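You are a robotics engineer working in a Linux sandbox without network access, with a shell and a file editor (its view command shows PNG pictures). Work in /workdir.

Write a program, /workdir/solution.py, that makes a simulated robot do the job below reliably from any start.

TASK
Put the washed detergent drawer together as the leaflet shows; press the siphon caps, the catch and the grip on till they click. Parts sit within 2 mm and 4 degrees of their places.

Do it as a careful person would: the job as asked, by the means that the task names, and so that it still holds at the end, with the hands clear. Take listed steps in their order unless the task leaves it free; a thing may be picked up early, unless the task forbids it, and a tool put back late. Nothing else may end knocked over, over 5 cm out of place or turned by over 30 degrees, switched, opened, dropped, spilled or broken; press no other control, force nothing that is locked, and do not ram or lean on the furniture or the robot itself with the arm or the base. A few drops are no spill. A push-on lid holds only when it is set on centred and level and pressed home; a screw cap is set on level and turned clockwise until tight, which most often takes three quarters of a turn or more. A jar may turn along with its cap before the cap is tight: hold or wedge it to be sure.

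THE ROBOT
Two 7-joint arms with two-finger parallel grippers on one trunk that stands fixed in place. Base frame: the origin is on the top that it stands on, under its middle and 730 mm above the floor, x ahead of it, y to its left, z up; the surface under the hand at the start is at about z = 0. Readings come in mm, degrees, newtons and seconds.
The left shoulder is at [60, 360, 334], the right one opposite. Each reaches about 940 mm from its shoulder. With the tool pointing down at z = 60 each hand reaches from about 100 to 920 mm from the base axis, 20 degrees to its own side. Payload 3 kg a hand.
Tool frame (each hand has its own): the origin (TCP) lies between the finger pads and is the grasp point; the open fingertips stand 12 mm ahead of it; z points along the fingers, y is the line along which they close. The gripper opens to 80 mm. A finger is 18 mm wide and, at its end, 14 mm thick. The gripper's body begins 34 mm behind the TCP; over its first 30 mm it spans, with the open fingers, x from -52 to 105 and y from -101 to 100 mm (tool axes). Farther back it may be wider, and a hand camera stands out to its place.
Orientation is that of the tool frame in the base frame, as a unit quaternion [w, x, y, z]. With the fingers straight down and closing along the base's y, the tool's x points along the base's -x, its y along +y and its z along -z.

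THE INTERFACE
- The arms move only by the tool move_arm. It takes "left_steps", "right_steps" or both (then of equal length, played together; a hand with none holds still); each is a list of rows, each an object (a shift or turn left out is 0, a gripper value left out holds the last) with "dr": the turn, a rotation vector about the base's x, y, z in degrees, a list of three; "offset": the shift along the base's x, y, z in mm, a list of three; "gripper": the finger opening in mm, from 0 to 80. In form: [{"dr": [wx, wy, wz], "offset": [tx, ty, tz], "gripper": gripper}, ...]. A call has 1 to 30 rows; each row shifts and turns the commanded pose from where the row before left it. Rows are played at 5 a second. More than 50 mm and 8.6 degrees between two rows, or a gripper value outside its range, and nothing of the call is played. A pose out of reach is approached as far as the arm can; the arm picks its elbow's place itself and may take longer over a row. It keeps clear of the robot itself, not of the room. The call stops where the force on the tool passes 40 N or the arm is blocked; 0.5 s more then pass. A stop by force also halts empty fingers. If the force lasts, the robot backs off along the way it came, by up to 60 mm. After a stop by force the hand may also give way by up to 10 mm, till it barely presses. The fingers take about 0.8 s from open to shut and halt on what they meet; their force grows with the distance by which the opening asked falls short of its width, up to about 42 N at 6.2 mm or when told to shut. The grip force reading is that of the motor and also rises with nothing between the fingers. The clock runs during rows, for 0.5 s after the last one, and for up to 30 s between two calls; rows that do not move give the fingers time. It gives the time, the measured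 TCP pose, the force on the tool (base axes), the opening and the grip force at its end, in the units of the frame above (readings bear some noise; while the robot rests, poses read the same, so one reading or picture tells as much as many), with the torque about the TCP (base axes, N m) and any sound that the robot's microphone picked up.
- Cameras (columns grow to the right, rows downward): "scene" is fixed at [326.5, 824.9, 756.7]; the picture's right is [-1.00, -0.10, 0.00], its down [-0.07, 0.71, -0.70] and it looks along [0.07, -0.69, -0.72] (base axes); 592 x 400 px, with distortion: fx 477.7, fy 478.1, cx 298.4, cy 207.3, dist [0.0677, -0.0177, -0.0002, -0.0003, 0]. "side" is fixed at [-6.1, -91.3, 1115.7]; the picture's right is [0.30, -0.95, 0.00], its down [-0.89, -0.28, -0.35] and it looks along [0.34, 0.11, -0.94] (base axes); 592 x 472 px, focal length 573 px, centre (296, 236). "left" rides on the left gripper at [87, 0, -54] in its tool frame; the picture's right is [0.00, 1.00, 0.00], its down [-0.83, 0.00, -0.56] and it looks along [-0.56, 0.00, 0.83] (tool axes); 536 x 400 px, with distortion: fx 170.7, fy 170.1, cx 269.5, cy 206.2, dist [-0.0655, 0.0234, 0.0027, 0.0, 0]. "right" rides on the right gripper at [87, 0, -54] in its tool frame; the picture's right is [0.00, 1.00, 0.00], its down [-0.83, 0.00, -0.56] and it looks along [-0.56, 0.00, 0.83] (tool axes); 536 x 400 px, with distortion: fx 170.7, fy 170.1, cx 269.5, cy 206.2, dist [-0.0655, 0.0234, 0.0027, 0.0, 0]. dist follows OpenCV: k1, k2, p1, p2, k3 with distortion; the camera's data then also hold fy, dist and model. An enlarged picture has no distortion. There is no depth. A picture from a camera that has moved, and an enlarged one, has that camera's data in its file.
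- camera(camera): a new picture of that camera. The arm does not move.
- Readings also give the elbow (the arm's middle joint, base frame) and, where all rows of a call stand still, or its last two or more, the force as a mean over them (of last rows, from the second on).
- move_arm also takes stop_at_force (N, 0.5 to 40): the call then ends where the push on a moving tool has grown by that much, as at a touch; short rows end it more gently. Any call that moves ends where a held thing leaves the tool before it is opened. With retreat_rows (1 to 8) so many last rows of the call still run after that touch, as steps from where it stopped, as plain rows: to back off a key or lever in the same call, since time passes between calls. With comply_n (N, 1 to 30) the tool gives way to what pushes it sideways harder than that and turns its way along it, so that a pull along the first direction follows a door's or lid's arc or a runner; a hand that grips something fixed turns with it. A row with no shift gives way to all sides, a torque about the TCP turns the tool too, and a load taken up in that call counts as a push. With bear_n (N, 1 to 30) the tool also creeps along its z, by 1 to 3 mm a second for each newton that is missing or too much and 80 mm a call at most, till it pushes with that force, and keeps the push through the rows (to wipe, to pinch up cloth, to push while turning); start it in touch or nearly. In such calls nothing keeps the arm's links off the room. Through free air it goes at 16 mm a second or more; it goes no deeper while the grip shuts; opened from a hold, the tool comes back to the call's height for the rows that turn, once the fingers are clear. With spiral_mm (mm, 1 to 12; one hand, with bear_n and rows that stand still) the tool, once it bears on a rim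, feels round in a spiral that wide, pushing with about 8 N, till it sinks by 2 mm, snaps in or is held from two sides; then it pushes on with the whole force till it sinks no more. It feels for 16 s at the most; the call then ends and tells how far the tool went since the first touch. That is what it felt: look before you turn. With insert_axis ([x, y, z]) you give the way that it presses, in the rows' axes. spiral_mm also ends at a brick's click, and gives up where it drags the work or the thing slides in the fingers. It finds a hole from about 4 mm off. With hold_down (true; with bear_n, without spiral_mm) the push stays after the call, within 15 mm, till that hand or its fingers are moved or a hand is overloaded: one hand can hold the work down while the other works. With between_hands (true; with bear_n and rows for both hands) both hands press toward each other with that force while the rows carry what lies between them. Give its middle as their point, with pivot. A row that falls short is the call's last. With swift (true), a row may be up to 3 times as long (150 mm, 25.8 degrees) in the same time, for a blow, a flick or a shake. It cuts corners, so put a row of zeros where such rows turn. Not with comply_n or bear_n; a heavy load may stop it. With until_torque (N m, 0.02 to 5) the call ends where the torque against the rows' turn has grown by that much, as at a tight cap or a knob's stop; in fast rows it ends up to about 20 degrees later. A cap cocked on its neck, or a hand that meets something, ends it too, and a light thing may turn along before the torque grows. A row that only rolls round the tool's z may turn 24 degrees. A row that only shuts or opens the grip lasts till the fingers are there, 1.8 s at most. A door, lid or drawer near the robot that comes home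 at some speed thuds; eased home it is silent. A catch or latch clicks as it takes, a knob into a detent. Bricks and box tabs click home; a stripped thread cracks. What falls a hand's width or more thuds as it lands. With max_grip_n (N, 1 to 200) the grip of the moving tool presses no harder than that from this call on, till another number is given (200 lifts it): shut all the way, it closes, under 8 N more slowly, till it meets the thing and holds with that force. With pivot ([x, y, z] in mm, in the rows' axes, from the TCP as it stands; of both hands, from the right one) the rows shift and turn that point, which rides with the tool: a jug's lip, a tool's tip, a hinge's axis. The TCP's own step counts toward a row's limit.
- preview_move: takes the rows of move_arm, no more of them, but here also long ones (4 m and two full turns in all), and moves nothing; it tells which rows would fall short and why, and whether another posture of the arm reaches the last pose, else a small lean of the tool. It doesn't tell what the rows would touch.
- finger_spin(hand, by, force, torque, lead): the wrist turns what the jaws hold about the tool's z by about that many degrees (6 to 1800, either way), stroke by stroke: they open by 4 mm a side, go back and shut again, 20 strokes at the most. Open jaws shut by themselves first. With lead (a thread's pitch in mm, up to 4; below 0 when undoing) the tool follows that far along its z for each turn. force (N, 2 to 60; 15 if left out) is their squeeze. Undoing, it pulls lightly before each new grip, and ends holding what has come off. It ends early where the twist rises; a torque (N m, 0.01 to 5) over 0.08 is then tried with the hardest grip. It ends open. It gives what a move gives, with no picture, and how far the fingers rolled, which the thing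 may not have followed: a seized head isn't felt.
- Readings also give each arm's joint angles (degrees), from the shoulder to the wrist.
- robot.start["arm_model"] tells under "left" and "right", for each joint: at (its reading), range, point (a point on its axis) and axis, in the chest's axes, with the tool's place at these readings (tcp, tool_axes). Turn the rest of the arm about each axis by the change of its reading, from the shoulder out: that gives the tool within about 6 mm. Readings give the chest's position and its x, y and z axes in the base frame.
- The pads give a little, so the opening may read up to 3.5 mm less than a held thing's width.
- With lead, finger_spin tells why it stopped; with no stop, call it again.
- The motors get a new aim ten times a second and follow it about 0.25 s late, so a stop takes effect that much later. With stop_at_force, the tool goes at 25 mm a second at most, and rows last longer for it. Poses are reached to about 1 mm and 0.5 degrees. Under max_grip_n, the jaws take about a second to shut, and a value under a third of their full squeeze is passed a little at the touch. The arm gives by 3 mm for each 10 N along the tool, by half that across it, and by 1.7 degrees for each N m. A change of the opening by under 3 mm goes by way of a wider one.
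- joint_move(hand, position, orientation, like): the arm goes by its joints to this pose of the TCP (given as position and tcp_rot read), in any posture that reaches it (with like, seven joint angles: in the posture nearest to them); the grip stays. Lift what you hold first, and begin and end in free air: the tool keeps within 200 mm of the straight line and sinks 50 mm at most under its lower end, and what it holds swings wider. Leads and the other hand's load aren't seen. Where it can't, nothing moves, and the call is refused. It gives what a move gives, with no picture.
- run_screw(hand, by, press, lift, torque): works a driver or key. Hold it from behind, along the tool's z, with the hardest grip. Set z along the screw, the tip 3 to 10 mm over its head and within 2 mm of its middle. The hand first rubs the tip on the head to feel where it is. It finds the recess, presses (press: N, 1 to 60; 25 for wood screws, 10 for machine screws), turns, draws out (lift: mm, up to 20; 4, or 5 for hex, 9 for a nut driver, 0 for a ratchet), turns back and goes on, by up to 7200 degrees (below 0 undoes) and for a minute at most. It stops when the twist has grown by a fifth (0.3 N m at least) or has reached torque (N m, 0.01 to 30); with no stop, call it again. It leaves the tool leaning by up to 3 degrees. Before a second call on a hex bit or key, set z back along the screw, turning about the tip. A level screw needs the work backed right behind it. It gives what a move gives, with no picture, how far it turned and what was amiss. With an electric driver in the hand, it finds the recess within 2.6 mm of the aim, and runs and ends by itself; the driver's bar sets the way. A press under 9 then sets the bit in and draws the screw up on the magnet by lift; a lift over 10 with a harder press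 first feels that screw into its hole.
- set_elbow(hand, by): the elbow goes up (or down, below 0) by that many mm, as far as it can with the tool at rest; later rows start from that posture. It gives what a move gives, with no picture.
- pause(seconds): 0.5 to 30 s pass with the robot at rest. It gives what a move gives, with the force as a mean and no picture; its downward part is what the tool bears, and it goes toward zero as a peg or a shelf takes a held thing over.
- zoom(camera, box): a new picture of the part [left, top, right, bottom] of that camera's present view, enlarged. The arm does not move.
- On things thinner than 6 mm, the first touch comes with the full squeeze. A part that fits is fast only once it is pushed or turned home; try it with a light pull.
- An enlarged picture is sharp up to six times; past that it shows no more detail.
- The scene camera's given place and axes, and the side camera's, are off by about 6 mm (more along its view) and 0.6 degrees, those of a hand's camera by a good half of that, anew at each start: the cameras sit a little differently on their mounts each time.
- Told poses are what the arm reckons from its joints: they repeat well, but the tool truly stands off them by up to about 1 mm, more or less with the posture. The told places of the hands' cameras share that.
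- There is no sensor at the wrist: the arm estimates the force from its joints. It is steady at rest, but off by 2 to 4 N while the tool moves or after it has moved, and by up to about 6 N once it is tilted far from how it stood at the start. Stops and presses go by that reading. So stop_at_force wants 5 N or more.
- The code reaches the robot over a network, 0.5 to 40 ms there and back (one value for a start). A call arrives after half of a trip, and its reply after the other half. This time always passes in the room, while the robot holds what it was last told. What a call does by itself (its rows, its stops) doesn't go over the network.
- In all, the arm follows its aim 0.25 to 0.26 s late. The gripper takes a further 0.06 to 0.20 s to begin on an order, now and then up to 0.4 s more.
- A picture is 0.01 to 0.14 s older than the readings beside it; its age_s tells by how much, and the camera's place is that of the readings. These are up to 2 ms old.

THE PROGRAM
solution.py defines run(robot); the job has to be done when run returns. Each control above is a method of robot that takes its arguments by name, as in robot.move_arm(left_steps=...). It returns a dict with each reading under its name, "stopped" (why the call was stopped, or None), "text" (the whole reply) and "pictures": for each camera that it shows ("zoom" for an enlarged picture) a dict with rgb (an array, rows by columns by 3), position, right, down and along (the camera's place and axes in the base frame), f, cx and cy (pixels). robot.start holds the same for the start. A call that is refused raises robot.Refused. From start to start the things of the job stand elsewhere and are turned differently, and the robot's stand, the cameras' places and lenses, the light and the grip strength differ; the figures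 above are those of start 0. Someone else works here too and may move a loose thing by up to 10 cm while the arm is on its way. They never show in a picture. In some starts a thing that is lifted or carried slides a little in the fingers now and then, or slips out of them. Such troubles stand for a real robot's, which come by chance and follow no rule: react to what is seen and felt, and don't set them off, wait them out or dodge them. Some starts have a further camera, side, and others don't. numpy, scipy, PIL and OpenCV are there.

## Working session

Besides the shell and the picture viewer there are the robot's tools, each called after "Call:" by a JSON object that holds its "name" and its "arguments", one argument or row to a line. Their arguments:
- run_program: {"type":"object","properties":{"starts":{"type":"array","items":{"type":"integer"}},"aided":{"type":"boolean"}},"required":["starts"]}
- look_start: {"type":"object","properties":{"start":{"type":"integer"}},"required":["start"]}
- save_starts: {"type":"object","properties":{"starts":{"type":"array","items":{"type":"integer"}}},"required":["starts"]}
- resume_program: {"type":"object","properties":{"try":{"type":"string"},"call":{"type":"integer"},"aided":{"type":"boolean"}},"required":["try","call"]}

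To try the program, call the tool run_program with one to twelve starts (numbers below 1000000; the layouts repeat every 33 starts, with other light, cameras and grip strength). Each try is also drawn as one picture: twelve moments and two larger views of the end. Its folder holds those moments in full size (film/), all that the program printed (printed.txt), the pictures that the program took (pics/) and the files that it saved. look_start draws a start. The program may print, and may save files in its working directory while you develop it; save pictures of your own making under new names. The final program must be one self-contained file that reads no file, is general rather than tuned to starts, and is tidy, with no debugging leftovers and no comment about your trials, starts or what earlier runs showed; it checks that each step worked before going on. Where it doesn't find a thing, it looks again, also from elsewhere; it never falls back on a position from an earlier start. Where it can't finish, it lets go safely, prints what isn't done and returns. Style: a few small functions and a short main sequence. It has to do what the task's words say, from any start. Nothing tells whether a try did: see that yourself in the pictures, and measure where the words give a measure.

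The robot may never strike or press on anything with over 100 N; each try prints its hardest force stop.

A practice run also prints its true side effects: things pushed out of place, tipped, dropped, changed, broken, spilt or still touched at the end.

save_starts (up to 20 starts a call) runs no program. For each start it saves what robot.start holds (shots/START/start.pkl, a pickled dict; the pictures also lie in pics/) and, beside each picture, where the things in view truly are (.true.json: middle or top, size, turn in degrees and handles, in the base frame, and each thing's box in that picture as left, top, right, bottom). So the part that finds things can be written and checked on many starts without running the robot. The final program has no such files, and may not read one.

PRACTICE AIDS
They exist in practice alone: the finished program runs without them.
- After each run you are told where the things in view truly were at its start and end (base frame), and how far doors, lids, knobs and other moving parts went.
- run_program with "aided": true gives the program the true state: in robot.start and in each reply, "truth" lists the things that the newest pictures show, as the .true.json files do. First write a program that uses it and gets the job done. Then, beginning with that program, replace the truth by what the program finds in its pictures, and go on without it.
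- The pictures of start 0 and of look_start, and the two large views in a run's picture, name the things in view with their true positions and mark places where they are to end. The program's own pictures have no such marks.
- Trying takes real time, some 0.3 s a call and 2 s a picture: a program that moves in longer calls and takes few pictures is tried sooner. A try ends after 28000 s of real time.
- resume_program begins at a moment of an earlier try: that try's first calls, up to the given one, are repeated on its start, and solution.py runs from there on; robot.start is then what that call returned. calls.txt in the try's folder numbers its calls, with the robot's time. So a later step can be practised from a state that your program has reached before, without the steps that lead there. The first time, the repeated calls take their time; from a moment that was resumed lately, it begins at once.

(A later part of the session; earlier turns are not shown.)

```bash
cd /workdir && cat src/a_geometry.py src/b_parts.py src/c_arm.py
```

```text
"""Puts the detergent drawer together. Lengths are in mm, angles in degrees, poses are 4 x 4 matrices."""
from contextlib import contextmanager, suppress
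from dataclasses import dataclass, field, replace
from functools import cache, cached_property, partial
from itertools import chain, islice, product
from operator import itemgetter

import cv2
import numpy as np
from numpy.linalg import inv, norm
from scipy.ndimage import gaussian_filter1d, maximum_filter1d
from scipy.optimize import least_squares
from scipy.sparse.csgraph import dijkstra
from scipy.spatial import ConvexHull
from scipy.spatial.transform import Rotation

X, Y, Z = range(3)
ALONG, ACROSS, UP = np.eye(3)
SIDES = (-1, 1)
COST = itemgetter(0)


class Failed(Exception):
    """A step did not work."""


class NoWay(Failed):
    """The arm has no clear way to where it should go."""


class Blocked(Failed):
    """The arm met something where nothing was known to be."""


# ---------------------------------------------------------------- geometry

def turn(axis, angle):
    """Turn about a coordinate axis; the angle may be an array."""
    a = np.radians(angle)
    pose = np.tile(np.eye(4), np.shape(a) + (1, 1))
    i, j = (axis + 1) % 3, (axis + 2) % 3
    pose[..., i, i] = pose[..., j, j] = np.cos(a)
    pose[..., j, i], pose[..., i, j] = np.sin(a), -np.sin(a)
    return pose


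def shift(x=0, y=0, z=0):
    pose = np.eye(4)
    pose[:3, 3] = x, y, z
    return pose


def carry(pose, points):
    return np.asarray(points) @ pose[:3, :3].T + pose[:3, 3]


def dot(a, b):
    return (a * b).sum(-1, keepdims=True)


def unit(vectors):
    return vectors / (norm(vectors, axis=-1, keepdims=True) + 1e-12)


def nudged(pose, step):
    """The pose shifted by step[:3] and turned about its own origin by the rotation vector step[3:]."""
    out = shift(*step[:3]) @ pose
    out[:3, :3] = Rotation.from_rotvec(step[3:], degrees=True).as_matrix() @ pose[:3, :3]
    return out


def step_between(a, b):
    """The step that nudges pose a into pose b."""
    spin = Rotation.from_matrix(b[..., :3, :3] @ a[..., :3, :3].swapaxes(-1, -2)).as_rotvec(degrees=True)
    return np.concatenate([b[..., :3, 3] - a[..., :3, 3], spin], -1)


def tilt_of(pose):
    """How far the pose's z axis leans from straight up."""
    return np.degrees(np.arccos(pose[..., Z, Z].clip(-1, 1)))


def block(xs, ys, zs, margin=0):
    """A box with a rounded margin, for clearance checks: middle, half sizes, margin and axes."""
    spans = np.array([xs, ys, zs], float)
    return [*spans.mean(1), *np.ptp(spans, axis=1) / 2, margin, *np.eye(3).flat]


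def ball(x, y, z, radius):
    return block((x, x), (y, y), (z, z), radius)


def grown(blocks, by):
    return blocks + by * np.isin(range(16), (3, 4, 5))


def placed(pose, blocks):
    """Blocks at one pose or at many."""
    blocks, spin = np.asarray(blocks, float), pose[..., :3, :3].swapaxes(-1, -2)
    out = np.empty(pose.shape[:-2] + blocks.shape)
    out[..., :3] = blocks[:, :3] @ spin + pose[..., None, :3, 3]
    out[..., 3:7] = blocks[:, 3:7]
    out[..., 7:] = (blocks[:, 7:].reshape(-1, 3) @ spin).reshape(out[..., 7:].shape)
    return out


def axes_of(blocks):
    return blocks[..., 7:].reshape(blocks.shape[:-1] + (3, 3))


def gap(movers, others, enough=30):
    """For each set of placed blocks in movers, its distance from the others (separating axes), up to enough."""
    def extent(blocks, margin):
        half = (abs(axes_of(blocks)) * blocks[..., 3:6, None]).sum(-2) + blocks[..., 6:7] + margin
        return blocks[..., :3] - half, blocks[..., :3] + half

    def outward(blocks, points):
        local = np.einsum('nij,nj->ni', axes_of(blocks), points - blocks[:, :3])
        return (local - local.clip(-blocks[:, 3:6], blocks[:, 3:6]))[:, None] @ axes_of(blocks)

    others = others if others.ndim == 3 else others[None]
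    (low, high), (their_low, their_high) = extent(movers, enough), extent(others, 0)
    i, j = np.nonzero(((low.min(0)[:, None] < their_high.max(0)) & (high.max(0)[:, None] > their_low.min(0))).all(-1))
    n, pair = np.nonzero(((low[:, i] < their_high[:, j]) & (high[:, i] > their_low[:, j])).all(-1))
    a, b = movers[n, i[pair]], others[n % len(others), j[pair]]
    crossed = np.cross(axes_of(a)[:, :, None], axes_of(b)[:, None]).reshape(-1, 9, 3)
    ways = np.concatenate([axes_of(a), axes_of(b), crossed, outward(a, b[:, :3]), outward(b, a[:, :3])], 1) + 1e-9
    ways /= norm(ways, axis=2, keepdims=True)
    apart = abs(ways @ (a - b)[:, :3, None])
    for c in (a, b):
        apart -= abs(ways @ axes_of(c).swapaxes(1, 2)) @ c[:, 3:6, None] + c[:, 6, None, None]
    out = np.full(len(movers), float(enough))
    np.minimum.at(out, n, apart[..., 0].max(1, initial=-np.inf))
    return out


def screened(points, eye, blocks):
    """Which points the placed blocks hide from the eye."""
    round_ = blocks[:, 3:6].sum(1) == 0
    balls, boxes, rays = blocks[round_], blocks[~round_], points - eye
    along = (rays @ (balls[:, :3] - eye).T / (rays ** 2).sum(1)[:, None]).clip(0, 1)
    by_ball = norm(eye + along[..., None] * rays[:, None] - balls[:, :3], axis=2) < balls[:, 6]
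    start = np.einsum('bij,bj->bi', axes_of(boxes), eye - boxes[:, :3])
    slope = (rays @ axes_of(boxes).reshape(-1, 3).T).reshape(len(rays), len(boxes), 3) + 1e-9
    middle, half = -start / slope, boxes[:, 3:6] / abs(slope)
    enter, leave = (middle - half).max(2), (middle + half).min(2)
    return by_ball.any(1) | ((enter > 0) & (enter < np.minimum(leave, 0.999))).any(1)


def box(xs, ys, zs):
    return np.array(list(product(xs, ys, zs)), float)


def rod(x, y, radius, zs, top_radius=None):
    angles = np.radians(np.arange(0, 360, 15))
    return np.array([[x + r * np.cos(a), y + r * np.sin(a), z]
                     for z, r in zip(zs, (radius, top_radius or radius)) for a in angles])


def tapered(top, bottom, height):
    """A block with these half sizes at its top and at its bottom."""
    return np.vstack([box((-x, x), (-y, y), (z,)) for (x, y), z in ((top, height), (bottom, 0))])


def guides(x, ys, zs):
    """The two pointed ribs of a slot."""
    profile = [(-1.8, zs[0]), (1.8, zs[0]), (-1.8, zs[1] - 4), (1.8, zs[1] - 4), (-0.3, zs[1]), (0.3, zs[1])]
    return [np.array([[x + 4.2 * side + u, y, z] for y in ys for u, z in profile]) for side in SIDES]


class Shape:
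    """A union of convex solids, each given by its corners, with their edges rounded by a radius."""

    def __init__(self, *solids, radius=0, blocks=None):
        self.solids, self.radius, self.corners = solids, radius, np.vstack(solids)
        self.bounds = box(*zip(self.corners.min(0), self.corners.max(0)))
        self.middle, self.size = self.bounds.mean(0), np.ptp(self.bounds, axis=0)
        self.blocks = np.array(blocks or [block(*zip(s.min(0), s.max(0))) for s in solids])
        self.planes, marks, spacing = [], [], np.clip(self.size.max() / 60, 1, 3)
        for solid in solids:
            hull = ConvexHull(solid)
            self.planes.append(np.unique(hull.equations.round(6), axis=0))
            for i, k in np.argwhere(hull.neighbors > np.arange(len(hull.neighbors))[:, None]):
                faces = hull.equations[[i, hull.neighbors[i, k]], :3]
                if faces[0] @ faces[1] < 0.9999:
                    a, b = solid[np.delete(hull.simplices[i], k)]
                    count = max(1, int(norm(b - a) / spacing))
                    marks += [[a + (b - a) * (t + 0.5) / count, (b - a) / norm(b - a), *faces] for t in range(count)]
        self.marks = np.array(marks)

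    @cached_property
    def undersides(self):
        """The directions that face down when the shape stands, and wherever it may come to rest after a fall."""
        centre = np.average([s.mean(0) for s in self.solids], 0, [ConvexHull(s).volume for s in self.solids])
        faces = np.unique(ConvexHull(self.corners).equations.round(6), axis=0)[:, :3]
        others = unit(np.random.default_rng(0).normal(size=(4000, 3)))
        on_face, on_other = (((self.corners - centre) @ ways.T).max(0) for ways in (faces, others))
        return np.vstack([-UP, faces[on_face < np.where(faces @ others.T > 0.9, on_other, np.inf).min(1)]])

    def laid(self, pose, height=0):
        """The pose tipped about the shape's middle into the nearest rest, and set on a level at this height."""
        downs = self.undersides @ pose[:3, :3].T
        tip = Rotation.align_vectors([-UP], [downs[downs[:, Z].argmin()]])[0].as_rotvec(degrees=True)
        return self.lowered(nudged(pose @ shift(*self.middle), [0, 0, 0, *tip]) @ shift(*-self.middle), height)

    def lowered(self, pose, height=0):
        return shift(z=height - carry(pose, self.corners)[:, Z].min()) @ pose

    @cached_property
    def lookalikes(self):
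        """The distinct quarter turns about the middle that leave the overall size about the same."""
        found = {}
        for angles in product((0, 90, 180, 270), repeat=3):
            pose = turn(X, angles[X]) @ turn(Y, angles[Y]) @ turn(Z, angles[Z])
            if np.allclose(abs(carry(pose, self.size)), self.size, 0.4):
                corners = frozenset(map(tuple, carry(pose, self.corners - self.middle).round(3)))
                found.setdefault(corners, shift(*self.middle) @ pose @ shift(*-self.middle))
        return list(found.values())

    def probes(self, random, count=80):
        """Points inside the shape, and points just around it."""
        volumes = np.array([ConvexHull(solid).volume for solid in self.solids])
        solids = [self.solids[i] for i in random.choice(len(volumes), count, p=volumes / volumes.sum())]
        inside = np.array([random.dirichlet([2 / len(solid)] * len(solid)) @ solid for solid in solids])
        around = random.permuted(np.column_stack([random.choice(SIDES, (count, 2)), random.uniform(-1, 1, count)]), axis=1)
        return inside, self.middle + around * (self.size / 2 + 6)

    def covers(self, points, eye, beyond=False):
        """Which points the shape hides from the eye; with beyond, also those that it lies behind."""
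        out = np.zeros(len(points), bool)
        for planes in self.planes:
            slope = (points - eye) @ planes[:, :3].T + 1e-9
            t = -(planes[:, :3] @ eye + planes[:, 3] + 0.02) / slope
            out |= np.where(slope < 0, t, 0).max(1) < np.where(slope > 0, t, 9).min(1).clip(None, 9 if beyond else 1)
        return out

    def edges(self, eye):
        """Points on the edges that show from the eye, and the edges' directions there."""
        points, ways, first, second = self.marks.swapaxes(0, 1)
        a, b, bend = dot(eye - points, first) > 0, dot(eye - points, second) > 0, dot(first, second)
        shown = ((a != b) | (a & (bend < 0.9)))[:, 0]
        shown[shown] = ~self.covers(points[shown], eye)
        across, between = np.cross(ways, points - eye), first + second
        outward = unit(np.where(a != b, across * dot(across, between), between))
        return (points + self.radius * (outward - between / (1 + bend)))[shown], ways[shown]


# ---------------------------------------------------------------- the things of the job

@dataclass(eq=False)
class Thing:
    """Each shape stands on z = 0 and is turned as it sits in the drawer, whose x runs from front to rear."""
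    name: str
    colour: str
    shape: Shape
    seat: np.ndarray = None                           # its place in the drawer body
    pinches: list = field(default_factory=list)     # where it can be held
    alike: tuple = (0,)                             # turns about z that leave it the same
    clicks: bool = False

    @property
    def plate(self):
        return self.shape.size[Y] < 15

    @property
    def stands(self):
        return self.shape.size[Y] > 5


def pinches(xs, ys, zs, closing, width, backs=(0, 7)):
    """Places to hold a thing: point, closing direction, width, and how far the TCP stays back from the point."""
    return [(point, closing, width, back) for point in box(xs, ys, zs) for back in backs]


def body_shape():
    solids = [box((-117, 117), (-67, 67), (0, 4)), box((-123.3, -121), (-77.9, 77.9), (0, 55)),
              box((120, 152), (-19.7, 19.7), (0, 29.4)),
              np.vstack([box((132.1, 141.9), (-4.9, 4.9), (29.4, 38.5)), box((133, 141), (-4, 4), (40,))])]
    solids += guides(0, (61.2, 67), (4, 51)) + guides(50, (-67, -61.2), (4, 51))
    for s in SIDES:
        solids += [box((-120, 120), (67.1 * s, 70 * s), (0, 55)), box((117.1 * s, 120 * s), (-67, 67), (0, 55)),
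                   box((-113.5, 113.5), (70 * s, 73.3 * s), (26, 31.7)), box((98 * s, 104 * s), (63, 67), (4, 51)),
                   rod(60 * s, 37, 9.7, (4, 7.2)), rod(60 * s, 37, 5.5, (7.2, 38.2)),
                   rod(60 * s, 37, 5.5, (38.2, 40.2), 3.6)]
        solids += [rib[:, [Y, X, Z]] for rib in guides(3, (111.2 * s, 117 * s), (4, 51))]
    return Shape(*solids)


def panel_shape():
    solids = [np.vstack([box((-11, 1.6), (-83, 83), (0, 71.8)), box((-10, 1.2), (-84, 84), (0, 73))]),
              box((2, 11), (-84, 84), (54.5, 73))]
    for s in SIDES:
        solids += [box((2, 11), (78.6 * s, 84 * s), (0, 54.5)), box((6.5, 11), (72.4 * s, 78.6 * s), (2, 54.5)),
                   rod(-0.8, 35 * s, 3, (73, 80))]
    return Shape(*solids)


def siphon_cap(colour, x):
    return Thing(colour + ' siphon cap', colour, Shape(rod(0, 0, 9.5, (0, 36)), rod(0, 0, 12, (36, 40)), radius=0.4),
                 shift(x, 37, 7), pinches([0], [0], (27, 19), ALONG, 19), tuple(range(0, 360, 30)), clicks=True)


BODY = Thing('drawer body', 'white', body_shape(), None,
             pinches((-80, -30, 25, 80), (-68.5, 68.5), [50], ACROSS, 4) + pinches([118.5], [-35], [50], ALONG, 4))
LEAFLET = Thing('leaflet', 'white', Shape(
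    carry(turn(X, -30), box((-210, 210), (-1, 1), (0, 305))), box((-210, 210), (3, 192), (0, 2)),
    blocks=[*placed(turn(X, -30), [block((-210, 210), (-1, 45), (0, 305))]), block((-210, 210), (100, 192), (0, 170))]))
RACK = Thing('rack', 'wood', Shape(box((-82, 82), (-110, 110), (0, 6)), *[
    box((x + 2.8 * s, x + 11.8 * s), (y * t - 6, y * t + 6), (6, 20))
    for x, y in ((-60, 14), (0, 14), (60, 85)) for s in SIDES for t in SIDES]))
LONG = Thing('long divider', 'grey',
             Shape(tapered((116.6, 2), (115.1, 2), 51), *guides(0, (2, 7), (0, 47)), *guides(50, (-7, -2), (0, 47)),
                   radius=0.2),
             shift(0, 3, 4), pinches((-100, -75, -48, -22, 25, 75, 100), [0], [42], ACROSS, 4)
             + pinches((-100, -75, -50, -25, 25, 75, 100), [0], [25.5], UP, 51, (6, 9)))
SHORT = Thing('short divider', 'yellow', Shape(tapered((30.6, 2), (29.1, 2), 47), radius=0.4),
              shift(0, 36, 4) @ turn(Z, 90),
              pinches([0], [0], [40], ACROSS, 4) + pinches([0], [0], (6, 15, 24), ALONG, 59.5, [9.6]), (0, 180))
GATE = Thing('liquid gate', 'teal',
             Shape(tapered((33.6, 2), (32, 2), 44), box((-14, 14), (-2, 2), (44, 62)), radius=0.5),
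             shift(50, -33, 4) @ turn(Z, 90),
             pinches([0], [0], [54], ACROSS, 4) + pinches([0], [0], (9, 20, 31), ALONG, 65.5, [9.6]), (0, 180))
COVER = Thing('filling cover', 'pale',
              Shape(tapered((116.6, 30.6), (115.1, 29.1), 4), box((-21.7, 21.7), (-3.7, 3.7), (4, 22)),
                    rod(-60, 0, 19.1, (4, 4.05)), rod(60, 0, 19.1, (4, 4.05))),
              shift(0, 36, 51), pinches([0], [0], [18], ACROSS, 8) + pinches([95], [0], [2], ACROSS, 61), (0, 180))
CATCH = Thing('release catch', 'red',
              Shape(np.vstack([box((-11, 11), (-13, 13), (0, 16)), box((-11,), (-13, 13), (29.7,))]), radius=0.6),
              shift(137, 0, 30), pinches([0], [0], [16], ACROSS, 26) + pinches([0], [0], [14], ALONG, 22), clicks=True)
PANEL = Thing('front panel', 'white', panel_shape(),
              shift(-126, 0, 2), pinches([0], (-60, -20, 0, 20, 60), [68], ALONG, 22)
              + pinches([-4], (-60, 60), [36.5], UP, 73))
GRIP = Thing('pull grip', 'black',
             Shape(box((-18.5, 18.5), (-55, 55), (10, 16)), box((-3.5, 18.5), (-55, 55), (0, 10)), radius=2.5),
             shift(-134.3, 0, 75), pinches([0], (-46, -25, 0, 25, 46), [15.5], ALONG, 37)
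             + pinches([0], (-46, 46), [8], UP, 16), clicks=True)
BLUE_CAP, GREEN_CAP = siphon_cap('blue', -60), siphon_cap('green', 60)
STEPS = [LONG, SHORT, GATE, BLUE_CAP, GREEN_CAP, COVER, CATCH, PANEL, GRIP]


# ---------------------------------------------------------------- the arms' kinematics and outline

LINKS = [(Z, (0, 0, 0)), (Y, (0, 0, 0)), (Z, (0, 0, 0)), (Y, (82.5, 0, 316)),
         (Z, (-82.5, 0, 384)), (Y, (0, 0, 0)), (Z, (-88, 0, 207))]
LINK_BALLS = [
    [ball(0, -25, -75, 58), ball(0, -62, 0, 66)],
    [ball(0, 62, 0, 66), ball(0, 25, 75, 58), ball(0, 0, 140, 58), ball(0, 0, 195, 56)],
    [ball(10, 5, 245, 55), ball(50, 30, 285, 54), ball(82.5, 55, 316, 57)],
    [ball(0, -55, 0, 57), ball(-45, -28, 42, 54), ball(-82.5, 0, 100, 56)],
    [ball(0, 0, -228, 56), ball(0, 32, -170, 44), ball(0, 62, -115, 36), ball(0, 72, -60, 40), ball(0, 75, 0, 54)],
    [ball(0, -5, 0, 52), ball(-88, 0, -36, 47), ball(-88, 0, 20, 48), ball(-88, 0, 75, 47)]]
FOOT = [block((-140, 20), (-78, 78), (-334, -322), 14), ball(0, 0, -300, 76), ball(-70, 0, -295, 80),
        ball(-10, 0, -245, 70), ball(0, 0, -195, 58), ball(0, 0, -150, 58), ball(0, 0, -115, 58)]
KEEP_OUT = [block((-140, 4), (-3, 3), (-334, -206), 92)]      # the robot keeps its hands this far from an arm's foot
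MAST = [ball(0, 0, 22, 54), block((-100, 72), (-26, 26), (40, 98))] + [
    ball(-0.2 * h, 0, 98 + h, 24) for h in range(15, 700, 30)]
EASY_POSTURE = np.array([0, -10, 0, 135, 0, 55, -30])
DOWN = turn(Y, 180)


@cache
def finger_blocks(opening):
    half = opening / 2
    return [block((-width, width), (side * (half + inner), side * (half + outer)), zs)
            for width, inner, outer, zs in ((9, 0, 14, (-6, 10.5)), (10, 6, 21, (-18, -6)), (10.5, 4, 27, (-34, -18)))
            for side in SIDES]


PALM = [block((-20, 20), (-101, 101), (-60, -37), 3), block((-31, 31), (-103, 103), (-130, -55), 3),
        block((-52, -20), (-20, 20), (-85, -42), 3), block((72, 105), (-14, 14), (-78, -42), 3),
        block((30, 90), (-7, 7), (-105, -72), 3)]


def link_poses(shoulder, joints):
    """The poses of the seven links for each row of joint angles; the last is the tool's."""
    pose, poses = shoulder, []
    for (axis, offset), angle in zip(LINKS, np.asarray(joints, float).T):
        pose = pose @ shift(*offset) @ turn(axis, angle)
        poses.append(pose)
    return poses


def postures(shoulder, limits, tool):
    """Joint angles within the limits that give the tool this pose, with the last joint sampled."""
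    last, wrist_side, shoulder_side = np.array(list(product(np.arange(*limits[6], 4), SIDES, SIDES))).T
    wrist = inv(shoulder) @ tool @ turn(Z, -last) @ inv(shift(*LINKS[6][1]))
    back = inv(wrist)[:, :3, 3]
    upper, fore = np.array(LINKS[3][1]), np.array(LINKS[4][1])
    with np.errstate(invalid='ignore'):
        bend = np.arccos(((back ** 2).sum(1) - upper @ upper - fore @ fore) / (2 * norm(upper) * norm(fore)))
        elbow = np.degrees(bend + np.arctan2(upper[X], upper[Z]) - np.arctan2(fore[X], fore[Z]))
        plain = -(turn(Y, -elbow)[:, :3, :3] @ upper + fore)
        roll = 90 + wrist_side * np.degrees(np.arccos(-back[:, Y] / plain[:, X]))
    pitch = np.degrees(np.arctan2(plain[:, X] * np.cos(np.radians(roll)), plain[:, Z])
                       - np.arctan2(back[:, X], back[:, Z]))
    rest = wrist @ turn(Y, -pitch) @ turn(Z, -roll) @ turn(Y, -elbow)
    first = np.degrees([np.arctan2(shoulder_side * rest[:, Y, Z], shoulder_side * rest[:, X, Z]),
                        shoulder_side * np.arccos(rest[:, Z, Z].clip(-1, 1)),
                        np.arctan2(shoulder_side * rest[:, Z, Y], -shoulder_side * rest[:, Z, X])])
    joints = np.column_stack([(np.column_stack([*first, elbow, roll, pitch]) + 180) % 360 - 180, last])
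    return joints[slack(limits, joints) >= 0]


def slack(limits, joints):
    return np.minimum(joints - limits[:, 0], limits[:, 1] - joints).min(-1)


def follow(shoulder, joints, tool):
    """The postures that these turn into when the tool goes to a pose nearby."""
    for _ in range(4):
        links = link_poses(shoulder, joints)
        axes = np.stack([link[:, :3, axis] for link, (axis, _) in zip(links, LINKS)], 1)
        levers = np.stack([(links[-1] - link)[:, :3, 3] for link in links], 1)
        effect = np.concatenate([np.radians(np.cross(axes, levers)), axes], 2)
        error = step_between(links[-1], tool)[..., None]
        joints = joints + (effect @ np.linalg.solve(effect.swapaxes(1, 2) @ effect + 1e-3 * np.eye(6), error))[..., 0]
    return joints
```

```bash
cd /workdir && cat src/d_motion.py
```

```text
# ---------------------------------------------------------------- moving the arms

@dataclass(eq=False)
class Grasp:
    thing: Thing
    pose: np.ndarray        # of the thing in the tool frame
    width: float
    unsteadiness: float
    slack: float = 16       # how much wider than the thing the fingers open to take it
    tries: int = 0          # at putting the thing in

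    def opening(self, slack_=None):
        return min(80, self.width + (slack_ or self.slack))


class Bench:
    """The robot, and where everything is believed to be."""

    def __init__(self, robot):
        self.robot, self.readings = robot, dict(robot.start)
        self.arms = [Arm(self, 'left'), Arm(self, 'right')]
        self.area = np.array([(-100, -490), (720, 490)])        # the part of the table known to be free of walls
        self.poses, self.fitted, self.views, self.clicks = {}, [], [], 0
        self.random = np.random.default_rng(0)
        self.rough = set()                                      # the things that were only seen from afar

    def call(self, control, **arguments):
        reply = getattr(self.robot, control)(**arguments)
        self.readings.update(reply)
        self.clicks += 'snap' in reply['text'].partition('heard:')[2].partition('\n')[0]
        return reply

    def note(self, thing, pose):
        """Records where a thing is; what is fitted to the drawer body goes along with it."""
        for part in self.fitted if thing is BODY else []:
            self.poses[part] = pose @ inv(self.poses[BODY]) @ self.poses[part]
        self.poses[thing] = pose

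    @contextmanager
    def supposing(self):
        """Lets the poses be changed for a while, to think a move through."""
        poses = dict(self.poses)
        try:
            yield
        finally:
            self.poses = poses

    def free_arms(self):
        return [arm for arm in self.arms if not arm.load]

    def corners(self, thing):
        return carry(self.poses[thing], thing.shape.bounds)

    def things(self, *but):
        blocks = [placed(pose, grown(thing.shape.blocks, 4 * (thing in self.rough)))
                  for thing, pose in self.poses.items() if thing not in but]
        return np.vstack(blocks or [np.zeros((0, 16))])

    def screens(self, thing, pose):
        """What would hide parts of a thing at this pose."""
        with self.supposing():
            self.note(thing, pose)
            return self.things(thing)

    def obstacles(self, *but):
        """The things, the table and its two walls; till the leaflet is found, all room that it might take up."""
        (far, left), wide = self.area[1], (-1500, 1500)
        room = [block(wide, wide, (-100, 0)), block((far, 1500), wide, wide), block(wide, (left, 1500), wide)]
        if LEAFLET not in self.poses:
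            room.append(block((80, 1500), wide, (0, 275)))
        return np.vstack([placed(np.eye(4), room), self.things(*but)])


def shortest_path(lengths, passable):
    """The way from node 0 to node 1 of a graph whose links are only tested when they are needed."""
    passable = cache(passable)
    for _ in range(700):
        towards, path = dijkstra(lengths, indices=1, return_predecessors=True)[1], [0]
        while towards[path[-1]] >= 0:
            a, b = path[-1], towards[path[-1]]
            if not passable(a, b):
                lengths[a, b] = lengths[b, a] = np.inf
                break
            path.append(b)
        if path[-1] == 1:
            return path[1:]


class Arm:
    REST = np.array([0, -40, 0, 105, 0, 115, 0.])

    def __init__(self, bench, name):
        self.bench, self.name = bench, name
        model = bench.readings['arm_model'][name]
        self.signs = np.where(np.arange(7) % 2, 1, np.sign(model['axis'][0][Z]))
        self.limits = np.sort(np.array(model['range']) * self.signs[:, None])
        self.shoulder = shift(*np.add(bench.readings['chest position'], model['point'][0]))
        self.first_picture = bench.readings['pictures'][name]
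        self.bias = np.zeros(3)                     # from the told tool position to that of the latest picture
        self.told_mount = inv(self.tool) @ camera_pose(self.first_picture)
        self.mount = self.told_mount
        self.load = None                            # the grasp of what it holds
        self.mishaps = []                           # the tool poses at which something went wrong

    def read(self, what):
        return np.array(self.bench.readings[f'{self.name}_{what}'])

    @property
    def other(self):
        return next(arm for arm in self.bench.arms if arm is not self)

    @property
    def held(self):
        return self.load and self.load.thing

    @property
    def joints(self):
        return self.read('joint angles') * self.signs

    @property
    def opening(self):
        return float(self.read('grip_width'))

    @property
    def tool(self):
        pose = shift(*self.read('position') + self.bias)
        pose[:3, :3] = Rotation.from_quat(np.roll(self.read('tcp_rot'), -1)).as_matrix()
        return pose

    @property
    def camera(self):
        return self.tool @ self.mount

    def tool_at(self, joints):
        return link_poses(self.shoulder, joints)[-1]

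    def hand(self, tools, opening=None):
        """The blocks of the hand at these poses: empty with the given opening, or else as it is now."""
        blocks = [placed(tools, PALM + finger_blocks(self.opening if opening is None else opening))]
        if self.load and opening is None:
            blocks.append(placed(tools @ self.load.pose, self.load.thing.shape.blocks))
        return np.concatenate(blocks, -2)

    def outline(self, joints):
        links = link_poses(self.shoulder, joints)
        return np.vstack([placed(self.shoulder, FOOT), *map(placed, links, LINK_BALLS + [PALM + finger_blocks(self.opening)])])

    def neighbours(self):
        """The mast, and the other arm where it rests."""
        return np.vstack([placed(np.eye(4), MAST), self.other.outline(self.REST)])

    def clearance(self, joints, obstacles, opening=None):
        """For each posture, the arm's distance from the obstacles and from the robot itself."""
        links = link_poses(self.shoulder, joints)
        limbs = [*map(placed, links, LINK_BALLS), self.hand(links[-1], opening)]
        foot = placed(np.tile(self.shoulder, (len(joints), 1, 1)), FOOT)
        own = gap(np.concatenate(limbs[4:], 1), np.concatenate([foot, limbs[0], limbs[1][:, :2]], 1))
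        kept_out = gap(placed(links[-1], PALM), np.vstack([placed(arm.shoulder, KEEP_OUT) for arm in self.bench.arms]))
        limbs = np.concatenate(limbs[2:], 1)
        return gap(limbs, obstacles), np.min([own, kept_out, gap(limbs, self.neighbours())], 0)

    def strain(self, joints):
        """How awkward each posture is, and how far from the present one."""
        return (norm((joints - EASY_POSTURE) * [0.5, 0.3, 1, 0.3, 1, 0.3, 0.2], axis=-1) / 100
                + norm(joints - self.joints, axis=-1) / 300 + 5 / (1 + slack(self.limits, joints).clip(0)))

    def reach(self, stroke, obstacles, opening=None):
        """The cost and posture at the stroke's first pose from which the tool best goes through the others."""
        joints = postures(self.shoulder, self.limits, stroke[-1])
        cost = np.full(len(joints), 6. * sum(norm(step_between(np.array(stroke), pose), axis=1).min() < 10 for pose in self.mishaps))
        for tool in reversed(stroke):
            if not len(joints):
                break
            joints = follow(self.shoulder, joints, tool)
            free, own = self.clearance(joints, obstacles, opening)
            missed = abs(self.tool_at(joints) - tool).max((1, 2))
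            good = (free > 0.5) & (own > 5) & (slack(self.limits, joints) > 2) & (missed < 0.5)
            joints, cost = joints[good], np.maximum(cost, self.strain(joints) + (30 - own) ** 2 / 100)[good]
        return (cost.min(), joints[cost.argmin()]) if len(joints) else (np.inf, None)

    def waypoints(self, ends):
        """Postures worth trying between two others: about the straight way, above it, and close to its ends."""
        random = self.bench.random
        vias = ends[0] + random.uniform(-0.1, 1.1, (80, 1)).clip(0, 1) * (ends[1] - ends[0])
        detours = (self.REST - vias) * random.uniform(0, 1, vias.shape) + random.normal(0, 20, vias.shape)
        line, near = np.tile(np.linspace(*ends, 7), (3, 1)), np.tile(ends, (16, 1))
        shifts = np.vstack([np.outer(np.repeat((30, 60, 100), 7), UP), random.uniform((-70, -70, 0), 70, (32, 3))])
        bases = np.vstack([line, near])
        shifted = follow(self.shoulder, bases, np.array([shift(*step) for step in shifts]) @ self.tool_at(bases))
        return np.vstack([vias + random.uniform(0, 1, (80, 1)) * detours, shifted]).clip(*(self.limits + (6, -6)).T)

    def route(self, goal):
        """Postures that lead to the goal by clear straight moves of the joints; the margin shrinks toward the ends."""
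        obstacles = np.vstack([self.bench.obstacles(self.held), self.other.outline(self.other.joints)])
        ends = np.array([self.joints, goal])
        at_ends = np.array(self.clearance(ends, obstacles))[..., None]

        def clear(joints):
            need = at_ends - 2 + margin ** 2 / 1000 * norm(joints - ends[:, None], axis=2)
            return (np.array(self.clearance(joints, obstacles)) > need.min(1).clip(None, margin)).all(0)

        def passable(a, b):
            return clear(np.linspace(nodes[a], nodes[b], int(lengths[a, b] / 3))).all()

        for margin in (20, 20, 14, 14, 10, 10, 6, 6, 6):
            vias = self.waypoints(ends)
            nodes = np.vstack([ends, vias[clear(vias)]])
            heights = self.tool_at(nodes)[:, Z, 3] * bool(self.load)
            lengths = norm(nodes[:, None] - nodes, axis=2) + abs(heights[:, None] - heights) / 4 + 40
            if path := shortest_path(lengths, passable):
                return nodes[path]
        raise NoWay(f'the {self.name} arm has no clear way')

    def call(self, control, **arguments):
        """Makes a move, and notices if the load is lost on the way."""
        reply = self.bench.call(control, **arguments)
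        if thing := self.held:
            self.bench.note(thing, self.tool @ self.load.pose)
            if reply['stopped'] and 'stop_at_force' not in arguments:
                self.bench.call('pause', seconds=0.5)
            if self.opening < 1:
                self.load = None
                self.bench.note(thing, thing.shape.lowered(self.bench.poses[thing]))
                self.open(80)
                raise Failed(f'the {thing.name} slipped out of the fingers')
        return reply

    def swing(self, joints, halvings=3):
        """Turns the joints straight to a posture, in shorter stages if need be."""
        tool = self.tool_at(joints)
        try:
            reply = self.call('joint_move', hand=self.name, position=tool[:3, 3].tolist(),
                              orientation=np.roll(Rotation.from_matrix(tool[:3, :3]).as_quat(), 1).tolist(),
                              like=(joints * self.signs).tolist())
        except self.bench.robot.Refused:
            if halvings:
                for stage in ((self.joints + joints) / 2, joints):
                    self.swing(stage, halvings - 1)
                return
            reply = self.slide(tool)
        self.check(reply, tool, 12)

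    def check(self, reply, goal, tolerance):
        """Makes sure that a move got to its goal."""
        if norm((self.tool - goal)[:3, 3]) > tolerance:
            if reply['stopped']:
                raise Blocked(f'the {self.name} arm met something')
            raise NoWay(f'the {self.name} arm fell short')

    @contextmanager
    def attempt(self, tool):
        """Remembers the tool pose if what is tried there fails, so that another is chosen next time."""
        try:
            yield
        except (NoWay, Blocked):
            self.mishaps.append(tool)
            raise

    def go(self, goal):
        """Moves through free air into a posture."""
        if abs(goal - self.joints).max() < 1:
            return
        if goal is not self.REST and not self.other.load:
            self.other.go(self.REST)
        with self.attempt(self.tool_at(goal)):
            for via in self.route(goal):
                for joints in np.linspace(self.joints, via, 2 + int(norm(via - self.joints) / 90))[1:]:
                    self.swing(joints)

    def rows(self, goal, pace):
        step = step_between(self.tool, goal)
        count = int(np.clip(np.ceil(max(norm(step[:3]) / pace, norm(step[3:]) / min(8, pace / 2))), 1, 28))
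        return [{'offset': (step[:3] / count).tolist(), 'dr': (step[3:] / count).tolist()}] * count

    def play(self, rows, **options):
        return self.call('move_arm', **{self.name + '_steps': rows}, **options)

    def slide(self, goal, pace=20, **options):
        """Moves the tool straight to a pose."""
        return self.play(self.rows(goal, pace), **options)

    def open(self, width):
        return self.play([{'gripper': float(np.clip(width, 0, 80))}])

    def picture(self, points=None):
        """A view from the hand's camera, enlarged to the given points if there are any."""
        if points is None:
            picture = self.bench.robot.camera(camera=self.name)['pictures'][self.name]
        else:
            size = np.array(self.first_picture['rgb'].shape[1::-1])
            rays = carry(inv(self.camera), points)
            pixels = cv2.projectPoints((rays / rays[:, 2:].clip(1)).clip(-2, 2), np.zeros(3), np.zeros(3),
                                       lens_of(self.first_picture), np.array(self.first_picture.get('dist', [0.] * 5)))[0][:, 0]
            low = (pixels.min(0) - 12).clip(0, size - 30)
            high = (pixels.max(0) + 12).clip(low + 30, size)
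            picture = self.bench.robot.zoom(camera=self.name, box=[int(v) for v in (*low, *high)])['pictures']['zoom']
        view = View(self, picture)
        self.bias = view.tool[:3, 3] - self.read('position')
        return view

    def viewpoints(self, points, used=()):
        """Costs and postures from which the camera sees a box aslant, and not as the used views do; best first."""
        axes = unit(points[[1, 2, 4]] - points[0])
        middle, obstacles, found = points.mean(0), self.bench.obstacles(), []
        if self.other.load:
            obstacles = np.vstack([obstacles, self.other.outline(self.other.joints)])
        near = max(190, 1.5 * norm(points - middle, axis=1).max())
        screens = np.vstack([obstacles, placed(self.shoulder, FOOT), self.neighbours()])
        screens = screens[(abs(screens[:, :3] - middle) > np.ptp(points, axis=0) / 2).any(1)]
        for yaw, (far, lean) in product(range(0, 360, 24), ((1, -10), (1.1, 5), (1.3, -25), (1.5, -10), (1.3, 20), (2, 0))):
            tool = turn(Z, yaw) @ DOWN @ turn(Y, lean)
            camera = tool @ self.mount
            eye = middle - near * far * camera[:3, Z]
            hidden = screened((points + middle) / 2, eye, screens).mean()
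            stale = sum(max(0, camera[:3, Z] @ view.camera[:3, Z] - 0.5) for view in used)
            joints = postures(self.shoulder, self.limits, shift(*eye - camera[:3, 3]) @ tool)[::3]
            edge_on = max(0, 0.35 - abs(axes @ camera[:3, Z]).min())
            found += zip(self.strain(joints) + 2 * far + 6 * (hidden + stale + edge_on), joints)
        found.sort(key=COST)
        for first in range(0, len(found), 50):
            batch = found[first:first + 50]
            free = np.minimum(*self.clearance(np.array([joints for _, joints in batch]), obstacles))
            yield from (option for option, distance in zip(batch, free) if distance > 25)
```

```bash
cd /workdir && cat src/e_vision.py src/f_finding.py
```

```text
# ---------------------------------------------------------------- seeing

# Ranges of lightness, of red over blue and of green, each in per cent (logarithmic) against the table's colour.
COLOURS = {'table': [(-60, 40), (-12, 11), (-5, 4)], 'white': [(-10, 130), (17, 48), (-3, 9)],
           'pale': [(22, 120), (-14, 9), (-3, 7)], 'grey': [(-110, 42), (7, 44), (-4, 7)],
           'black': [(-130, 12), (13, 34), (-4, 5)], 'wood': [(-90, 60), (55, 108), (0, 15)],
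           'yellow': [(-110, 70), (85, 190), (17, 60)], 'teal': [(-140, 50), (-60, 40), (14, 42)],
           'blue': [(-120, 60), (-100, -19), (-10, 7)], 'green': [(-110, 70), (2, 48), (22, 70)],
           'red': [(-130, 50), (55, 170), (-60, -15)]}
SHADES = np.array([[1 / 3, 1 / 3, 1 / 3], [1, 0, -1], [-1 / 2, 1, -1 / 2]]).T * 100


def camera_pose(picture):
    pose = shift(*picture['position'])
    pose[:3, :3] = Rotation.from_matrix(np.column_stack([picture[k] for k in ('right', 'down', 'along')])).as_matrix()
    return pose


def lens_of(picture):
    return np.array([[picture['f'], 0, picture['cx'] - 0.5],
                     [0, picture.get('fy', picture['f']), picture['cy'] - 0.5], [0, 0, 1]])


class View:
    """A picture from a hand's camera."""

    def __init__(self, arm, picture):
        self.arm, self.lens = arm, lens_of(picture)
        self.tool = camera_pose(picture) @ inv(arm.told_mount)
        self.robot = np.vstack([placed(np.eye(4), MAST)] + [each.outline(each.joints) for each in arm.bench.arms])
        self.rgb = picture['rgb']
        if 'dist' in picture:
            self.rgb = cv2.undistort(self.rgb, self.lens, np.array(picture['dist'], float))
        self.tones = np.log(cv2.GaussianBlur(self.rgb.astype(np.float32), (0, 0), 0.7) + 12)
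        self.size = np.array(self.rgb.shape[1::-1])

    @property
    def camera(self):
        return self.tool @ self.arm.mount

    def pixels(self, points):
        rays = carry(self.lens @ inv(self.camera)[:3], points)
        return rays[..., :2] / rays[..., 2:].clip(1, None)

    def sample(self, image, points):
        pixels = self.pixels(points).astype(np.float32)
        return cv2.remap(image, pixels, None, cv2.INTER_LINEAR, borderMode=cv2.BORDER_REPLICATE)

    def shows(self, points, screens):
        inside = (abs(self.pixels(points) - self.size / 2) < self.size / 2 - 4).all(1)
        inside[inside] = ~screened(points[inside], self.camera[:3, 3], np.vstack([self.robot, screens]))
        return inside

    @cached_property
    def shades(self):
        """Lightness, red over blue and green of each pixel, against the blue table around it."""
        shades = (self.tones @ SHADES).astype(np.float32)
        table = abs(shades[..., 1] - np.percentile(shades[..., 1], 10) - 2) < 10
        shades -= np.median(shades[table], 0)
        nearby = cv2.GaussianBlur(np.dstack([shades * table[..., None], table]), (0, 0), 45)
        return shades - nearby[..., :3] / (nearby[..., 3:] + 0.03)

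    def likeness(self, colours):
        ranges = [np.transpose(COLOURS[colour]) for colour in colours]
        depths = [(np.minimum(self.shades - low, high - self.shades) / (16, 5, 4)).min(2) for low, high in ranges]
        return (0.5 + np.max(depths, 0)).clip(0, 1)

    def clear_part(self, screens, area):
        """For each pixel, whether it looks down into the area, past the robot and the screens."""
        columns, rows = self.size // 5
        pixels = box(np.linspace(0, self.size[0], columns), np.linspace(0, self.size[1], rows), (1,))
        rays, eye = pixels @ (self.camera[:3, :3] @ inv(self.lens)).T, self.camera[:3, 3]
        points = eye + rays * (14 - eye[Z]) / rays[:, Z:].clip(None, -0.1)
        clear = self.shows(points, screens) & ((area[0] < points[:, :2]) & (points[:, :2] < area[1])).all(1)
        return cv2.resize(clear.reshape(columns, rows).T.astype(np.float32), self.size) > 0.99


def grid(area, height, spacing=5):
    return np.mgrid[area[0][X]:area[1][X]:spacing, area[0][Y]:area[1][Y]:spacing, height:height + 1].T[0].astype(float)


def colour_vote(colours, views, screens, area):
    """A function that tells for points what share of the views shows one of these colours there."""
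    clear = [view.clear_part(grown(screens, 6), area) for view in views]
    maps = [np.dstack([view.likeness(colours) * part, part]).astype(np.float32) for view, part in zip(views, clear)]

    def vote(points):
        total = sum(view.sample(image, points) for view, image in zip(views, maps))
        return (total[..., 0] + 0.1) / (total[..., 1] + 0.5)
    return vote


def candidates(thing, vote, area, rests):
    """A few distinct poses at which the thing would fill a patch of its colour, each with its merit."""
    random, shape = np.random.default_rng(0), thing.shape
    inside, around = shape.probes(random)

    def merit(poses):
        filled, spilt = ((vote(p @ poses[:, :3, :3].swapaxes(1, 2) + poses[:, None, :3, 3]) ** 2).mean(1) for p in (inside, around))
        return filled - spilt

    found = []
    for rest in rests:
        middle = carry(rest, shape.middle)
        places = grid(area, middle[Z])
        odds = vote(places).ravel().astype(float) ** 5
        spots = np.column_stack([random.choice(places.reshape(-1, 3), 3000, p=odds / odds.sum())[:, :2], random.uniform(0, 360, 3000)])
        for keep, scatter in ((100, 0.2), (50, 0.12), (25, 0.08), (12, 0.05), (8, 0.03), (6, 0.02), (6, 0.01), (3, 0)):
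            poses = turn(Z, spots[:, 2])
            poses[:, :2, 3], poses[:, Z, 3] = spots[:, :2], middle[Z]
            poses = poses @ shift(*-middle) @ rest
            merits, best = merit(poses), []
            for i in np.argsort(-merits):
                if len(best) < keep and (norm(spots[best, :2] - spots[i, :2], axis=1) > 3 * shape.size.max() / (keep + 5)).all():
                    best.append(i)
            jitter = random.normal(0, scatter, (800 // len(best), len(best), 3)) * (shape.size.max() / 2, shape.size.max() / 2, 200)
            jitter[0] = 0
            spots = (spots[best] + jitter).reshape(-1, 3)
        found += zip(merits[best], poses[best])
    return sorted(found, key=COST, reverse=True)


STRIDES = np.arange(-24, 25)


def edge_evidence(thing, pose, view, screens, reach):
    eye = view.camera[:3, 3]
    points, ways = thing.shape.edges(carry(inv(pose), eye))
    points, ways = carry(pose, points), ways @ pose[:3, :3].T
    shown = view.shows(points, screens)
    if not shown.any():
        return np.zeros((0, 6)), np.zeros((0, len(STRIDES)))
    points, ways = points[shown], ways[shown]
    across = unit(np.cross(ways, points - eye))
    stride = np.maximum(reach / STRIDES[-1], 0.4 * (points - eye) @ view.camera[:3, Z] / view.lens[0, 0])[:, None]
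    lines = points[:, None] + (across * stride)[:, None] * STRIDES[:, None]
    tones = np.mean([view.sample(view.tones, lines + (k * ways * stride)[:, None]) for k in (-6, -3, 0, 3, 6)], 0)
    slope = (gaussian_filter1d(tones, 1, axis=1, order=1, mode='nearest') ** 2).sum(2)
    peaks = (slope == maximum_filter1d(slope, 3)) * 1.4 * slope / (slope + 2 * gaussian_filter1d(slope, 8) + 0.02 ** 2)
    return np.hstack([across, np.radians(np.cross(points - pose[:3, 3], across))]) / stride, peaks


def fit(thing, guess, views, screens, leeway, reaches=(16, 6, 2.5, 1.5), axes=np.eye(4)):
    """The pose at which the thing's edges best match the views, and how well (0 to 1). The leeway is how far the
    guess may be off along and about the axes; each round looks as far as its reach to both sides of every edge."""
    pose, random, frame = guess, np.random.default_rng(0), np.kron(np.eye(2), axes[:3, :3]) / leeway
    prior = frame @ frame.T
    for reach in reaches:
        effect, peaks = map(np.vstack, zip(*[edge_evidence(thing, pose, view, screens, reach) for view in views]))
        if len(peaks) < 20:
            return guess, 0
        rarity = dot(effect @ inv(effect.T @ effect / len(effect) + 20 * prior), effect)
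        rarity /= rarity.sum()          # the few edges that fix a direction count as much as the many that fix another
        spread = gaussian_filter1d(peaks, 2, axis=1) * 5 * rarity
        spread[:, [0, -1]] = 0
        drift, step = step_between(guess, pose), np.zeros(6)
        scatter = inv(effect.T @ effect / len(effect) / 6 ** 2 + prior)
        for _ in range(8):
            steps = random.multivariate_normal(step, scatter, 400)
            places = (effect @ steps.T + len(STRIDES) / 2).astype(int).clip(0, len(STRIDES) - 1)
            merit = np.take_along_axis(spread, places, 1).sum(0) - 0.005 * norm((steps + drift) @ frame, axis=1) ** 2
            best = steps[merit.argsort()[-30:]]
            step, scatter = best.mean(0), np.cov(best.T) * 1.2
        step = best[-1]
        for width in (2, 2, 2, 1.5, 1.5, 1.5):
            near = peaks * np.exp(-0.5 * ((STRIDES - (effect @ step)[:, None]) / width) ** 2)
            step = np.linalg.solve(effect.T @ (effect * dot(near, rarity)) + 0.1 * prior,
                                   effect.T @ (near * rarity) @ STRIDES - 0.1 * prior @ drift)
        pose = nudged(pose, step)
    weights = (unit(effect[:, :3]) @ turn(Z, np.arange(0, 180, 5))[:, :3, X].T) ** 4
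    return pose, (near.max(1).mean() + (near.max(1) @ weights / weights.sum(0)).min()) / 2


# ---------------------------------------------------------------- finding the things

SURE_MATCH, GOOD_MATCH, FAIR_MATCH = 0.35, 0.27, 0.2


def survey(bench):
    """Takes fresh wide views of the whole table."""
    bench.views = []
    for arm, side in zip(bench.arms, (1, -1)):
        for x, y, yaw in ((330, 340, 0), (240, 130, 20), (400, 60, 50), (560, 330, 165)):
            tool = turn(Z, -side * yaw) @ DOWN @ turn(Y, 15)
            tool = shift(*(x, side * y, 480) - (tool @ arm.mount)[:3, 3]) @ tool
            joints = arm.reach([tool], bench.obstacles())[1]
            if joints is not None and not arm.load:
                arm.go(joints)
                bench.views.append(arm.picture())


def measure_table(bench):
    everywhere = np.array([(-300, -1100), (1000, 1100)])
    places = grid(everywhere, 0, 10)
    table = colour_vote(['table'], bench.views, bench.things(), everywhere)(places) > 0.6
    xs, ys = places[0, table.sum(0) > 35, X], places[table.sum(1) > 25, 0, Y]
    bench.area = np.array([(xs.min(), ys.min()), (xs.max(), ys.max())])


def share_over(bench, support, points):
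    if support not in bench.poses:
        return 0
    return (abs(carry(inv(bench.poses[support]), points) - support.shape.middle) < support.shape.size / 2)[:, :2].all(1).mean()


def fit_at_rest(bench, thing, guess, views, reaches):
    """Fits a thing that lies flat on the table or the rack, or else is propped up somehow."""
    points = carry(guess, thing.shape.marks[:, 0])
    on_rack, in_body = (share_over(bench, support, points) * (thing in STEPS) for support in (RACK, BODY))
    laid, slip, level = thing.shape.laid(guess, 6 * round(on_rack)), max(3, reaches[0] / 2), (guess, 0)
    if in_body < 0.3:
        level = fit(thing, laid, views, bench.screens(thing, laid), (slip, slip, slip / 5, 0.4, 0.4, 6), reaches)
    if thing not in STEPS or level[1] > SURE_MATCH and on_rack in (0, 1) and tilt_of(laid) < 1:
        return level
    if on_rack or in_body or gap(placed(laid[None], thing.shape.blocks), bench.things(thing)) < 5:
        start = max(guess, thing.shape.lowered(guess, 6 * on_rack), key=lambda pose: pose[Z, 3])
        propped = fit(thing, start, views, bench.things(thing), (slip, slip, 3, 5, 5, 6), reaches)
        return propped if propped[1] > 1.1 * level[1] else level
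    return level


def variants(thing, pose):
    """The poses that a rough look may have taken for this one."""
    undersides = thing.shape.undersides[:None if thing in STEPS else 1]
    poses = [pose @ flip for flip in thing.shape.lookalikes]
    return [p for p in poses if (undersides @ p[Z, :3]).min() < -0.8] or [pose]


def best_variant(bench, thing, pose, views, reaches):
    results = [fit_at_rest(bench, thing, variant, views, reaches) for variant in variants(thing, pose)]
    return max(results, key=lambda result: result[1] * credit(result[0]))


def credit(pose):
    return 1 if tilt_of(pose) < 20 else 0.85


def search(bench, thing, fallen):
    """Rough poses of the thing in the wide views, likeliest first."""
    rests, found = {}, []
    for pose in [np.eye(4), turn(X, 90), turn(Y, 90), turn(X, 150)][:None if fallen else 1]:
        rest = thing.shape.laid(pose)
        rests.setdefault(round(carry(rest, thing.shape.corners)[:, Z].max() / 8), rest)
    whole = [thing] + bench.fitted * (thing is BODY)
    vote = colour_vote({part.colour for part in whole}, bench.views, bench.things(RACK, *whole), bench.area)
    options = candidates(thing, vote, bench.area, rests.values())
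    for merit, guess in options[:5]:
        if merit >= 0.4 * abs(options[0][0]):
            pose, match = best_variant(bench, thing, guess, bench.views, (max(16, thing.shape.size.max() / 5), 16))
            found.append((-merit * match, pose))
    return [pose for _, pose in sorted(found, key=COST)]


def look_at(points, arms, used=(), wide=False):
    """A view of the corners of a box, from another side than the used views."""
    options = [(cost, joints, arm) for arm in arms for cost, joints in islice(arm.viewpoints(points, used), 0, 20, 5)]
    for _, joints, arm in sorted(options, key=COST):
        with suppress(NoWay):
            arm.go(joints)
            return arm.picture(None if wide else points)
    raise NoWay('no camera gets a view')


def inspect(bench, thing, guess):
    """Looks closely where the thing is supposed to be, till it is clear how it lies. Tells whether it is there."""
    views, pose, reaches = [], guess, (max(16, thing.shape.size.max() / 6), 16, 6, 2.5, 1.5)
    while len(views) < 4:
        views.append(look_at(carry(pose, thing.shape.bounds), bench.free_arms(), views))
        options = variants(thing, best_variant(bench, thing, pose, views[-1:], reaches)[0])
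        matches = np.array([[fit_at_rest(bench, thing, p, [view], (6, 2.5, 1.5))[1] for view in views] for p in options])
        totals = matches.sum(1) * [credit(p) for p in options]
        pose, best, rivals = options[totals.argmax()], matches[totals.argmax()], np.sort(totals)[:-1]
        if best[-1] > GOOD_MATCH and totals.max() - rivals.max(initial=GOOD_MATCH) > 0.12:
            break
        if best.max() < GOOD_MATCH:
            pose = guess
            if len(views) >= 2:
                return False
    bench.note(thing, max(pose, thing.shape.lowered(pose, 6 * int(share_over(bench, RACK, carry(pose, thing.shape.corners)) * (thing in STEPS))), key=lambda p: p[Z, 3]))
    bench.rough.discard(thing)
    return True


def calibrate(arm):
    """Finds how the camera truly sits on the hand, from views of the drawer body from three sides.
    Tells whether the views agree."""
    bench, views = arm.bench, []
    while len(views) < 3:
        views.append(look_at(bench.corners(BODY), [arm], views))
    fits = [fit(BODY, bench.poses[BODY], [view], bench.things(BODY), (8, 8, 5, 0.6, 0.6, 4)) for view in views]
    if min(match for _, match in fits) < GOOD_MATCH:
        return False
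    seen = [carry(inv(view.camera) @ pose, BODY.shape.bounds) for view, (pose, _) in zip(views, fits)]

    def unpack(x):
        return arm.told_mount @ nudged(np.eye(4), x[:6]), shift(*x[6:8]) @ turn(Z, x[8])

    def misfit(x):
        mount, body = unpack(x)
        errors = [carry(view.tool @ mount, corners) - carry(body, BODY.shape.bounds) for view, corners in zip(views, seen)]
        return np.append(errors, x[:6] / (4, 4, 4, 0.5, 0.5, 0.5))

    body = fits[0][0]
    best = least_squares(misfit, [*np.zeros(6), *body[:2, 3], np.degrees(np.arctan2(body[Y, X], body[X, X]))])
    if abs(best.fun).max() > 3:
        return False
    arm.mount, bench.poses[BODY] = unpack(best.x)
    bench.rough.discard(BODY)
    return True


def look_around(bench, pose):
    """Takes fresh wide views of the table around a pose."""
    bench.views = []
    while len(bench.views) < 4:
        region = box((-110, 110), (-110, 110), (0, 40)) + [*pose[:2, 3], 0]
        bench.views.append(look_at(region, bench.free_arms(), bench.views, wide=True))


def locate(bench, thing):
    """Finds the thing exactly: where it was last seen, or else around there, or else anywhere on the table."""
    if inspect(bench, thing, bench.poses[thing]):
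        return
    for look in (partial(look_around, pose=bench.poses[thing]), survey):
        look(bench)
        if any(inspect(bench, thing, guess) for guess in search(bench, thing, thing in STEPS)[:4]):
            return
    raise Failed(f'the {thing.name} was not found')


def spot(bench, things):
    """Notes roughly where these things are in the wide views."""
    for thing in things:
        for _ in range(3):
            if poses := search(bench, thing, thing is LONG):
                bench.note(thing, poses[0])
                bench.rough.add(thing)
                break
            survey(bench)
        else:
            raise Failed(f'the {thing.name} was not found')


def take_stock(bench):
    for arm in bench.arms:
        arm.slide(shift(-40, 0, 60) @ arm.tool, 40)
    survey(bench)
    measure_table(bench)
    spot(bench, (LEAFLET, BODY))
    for arm in reversed(bench.arms):
        if not any(calibrate(arm) or locate(bench, BODY) for _ in range(4)):
            raise Failed('the drawer body could not be measured')
    bench.note(LEAFLET, fit_at_rest(bench, LEAFLET, bench.poses[LEAFLET], bench.views, (16, 8))[0])
    spot(bench, (RACK, GREEN_CAP, BLUE_CAP, SHORT, GATE, COVER, CATCH, PANEL, GRIP, LONG))
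    inspect(bench, RACK, bench.poses[RACK])
```

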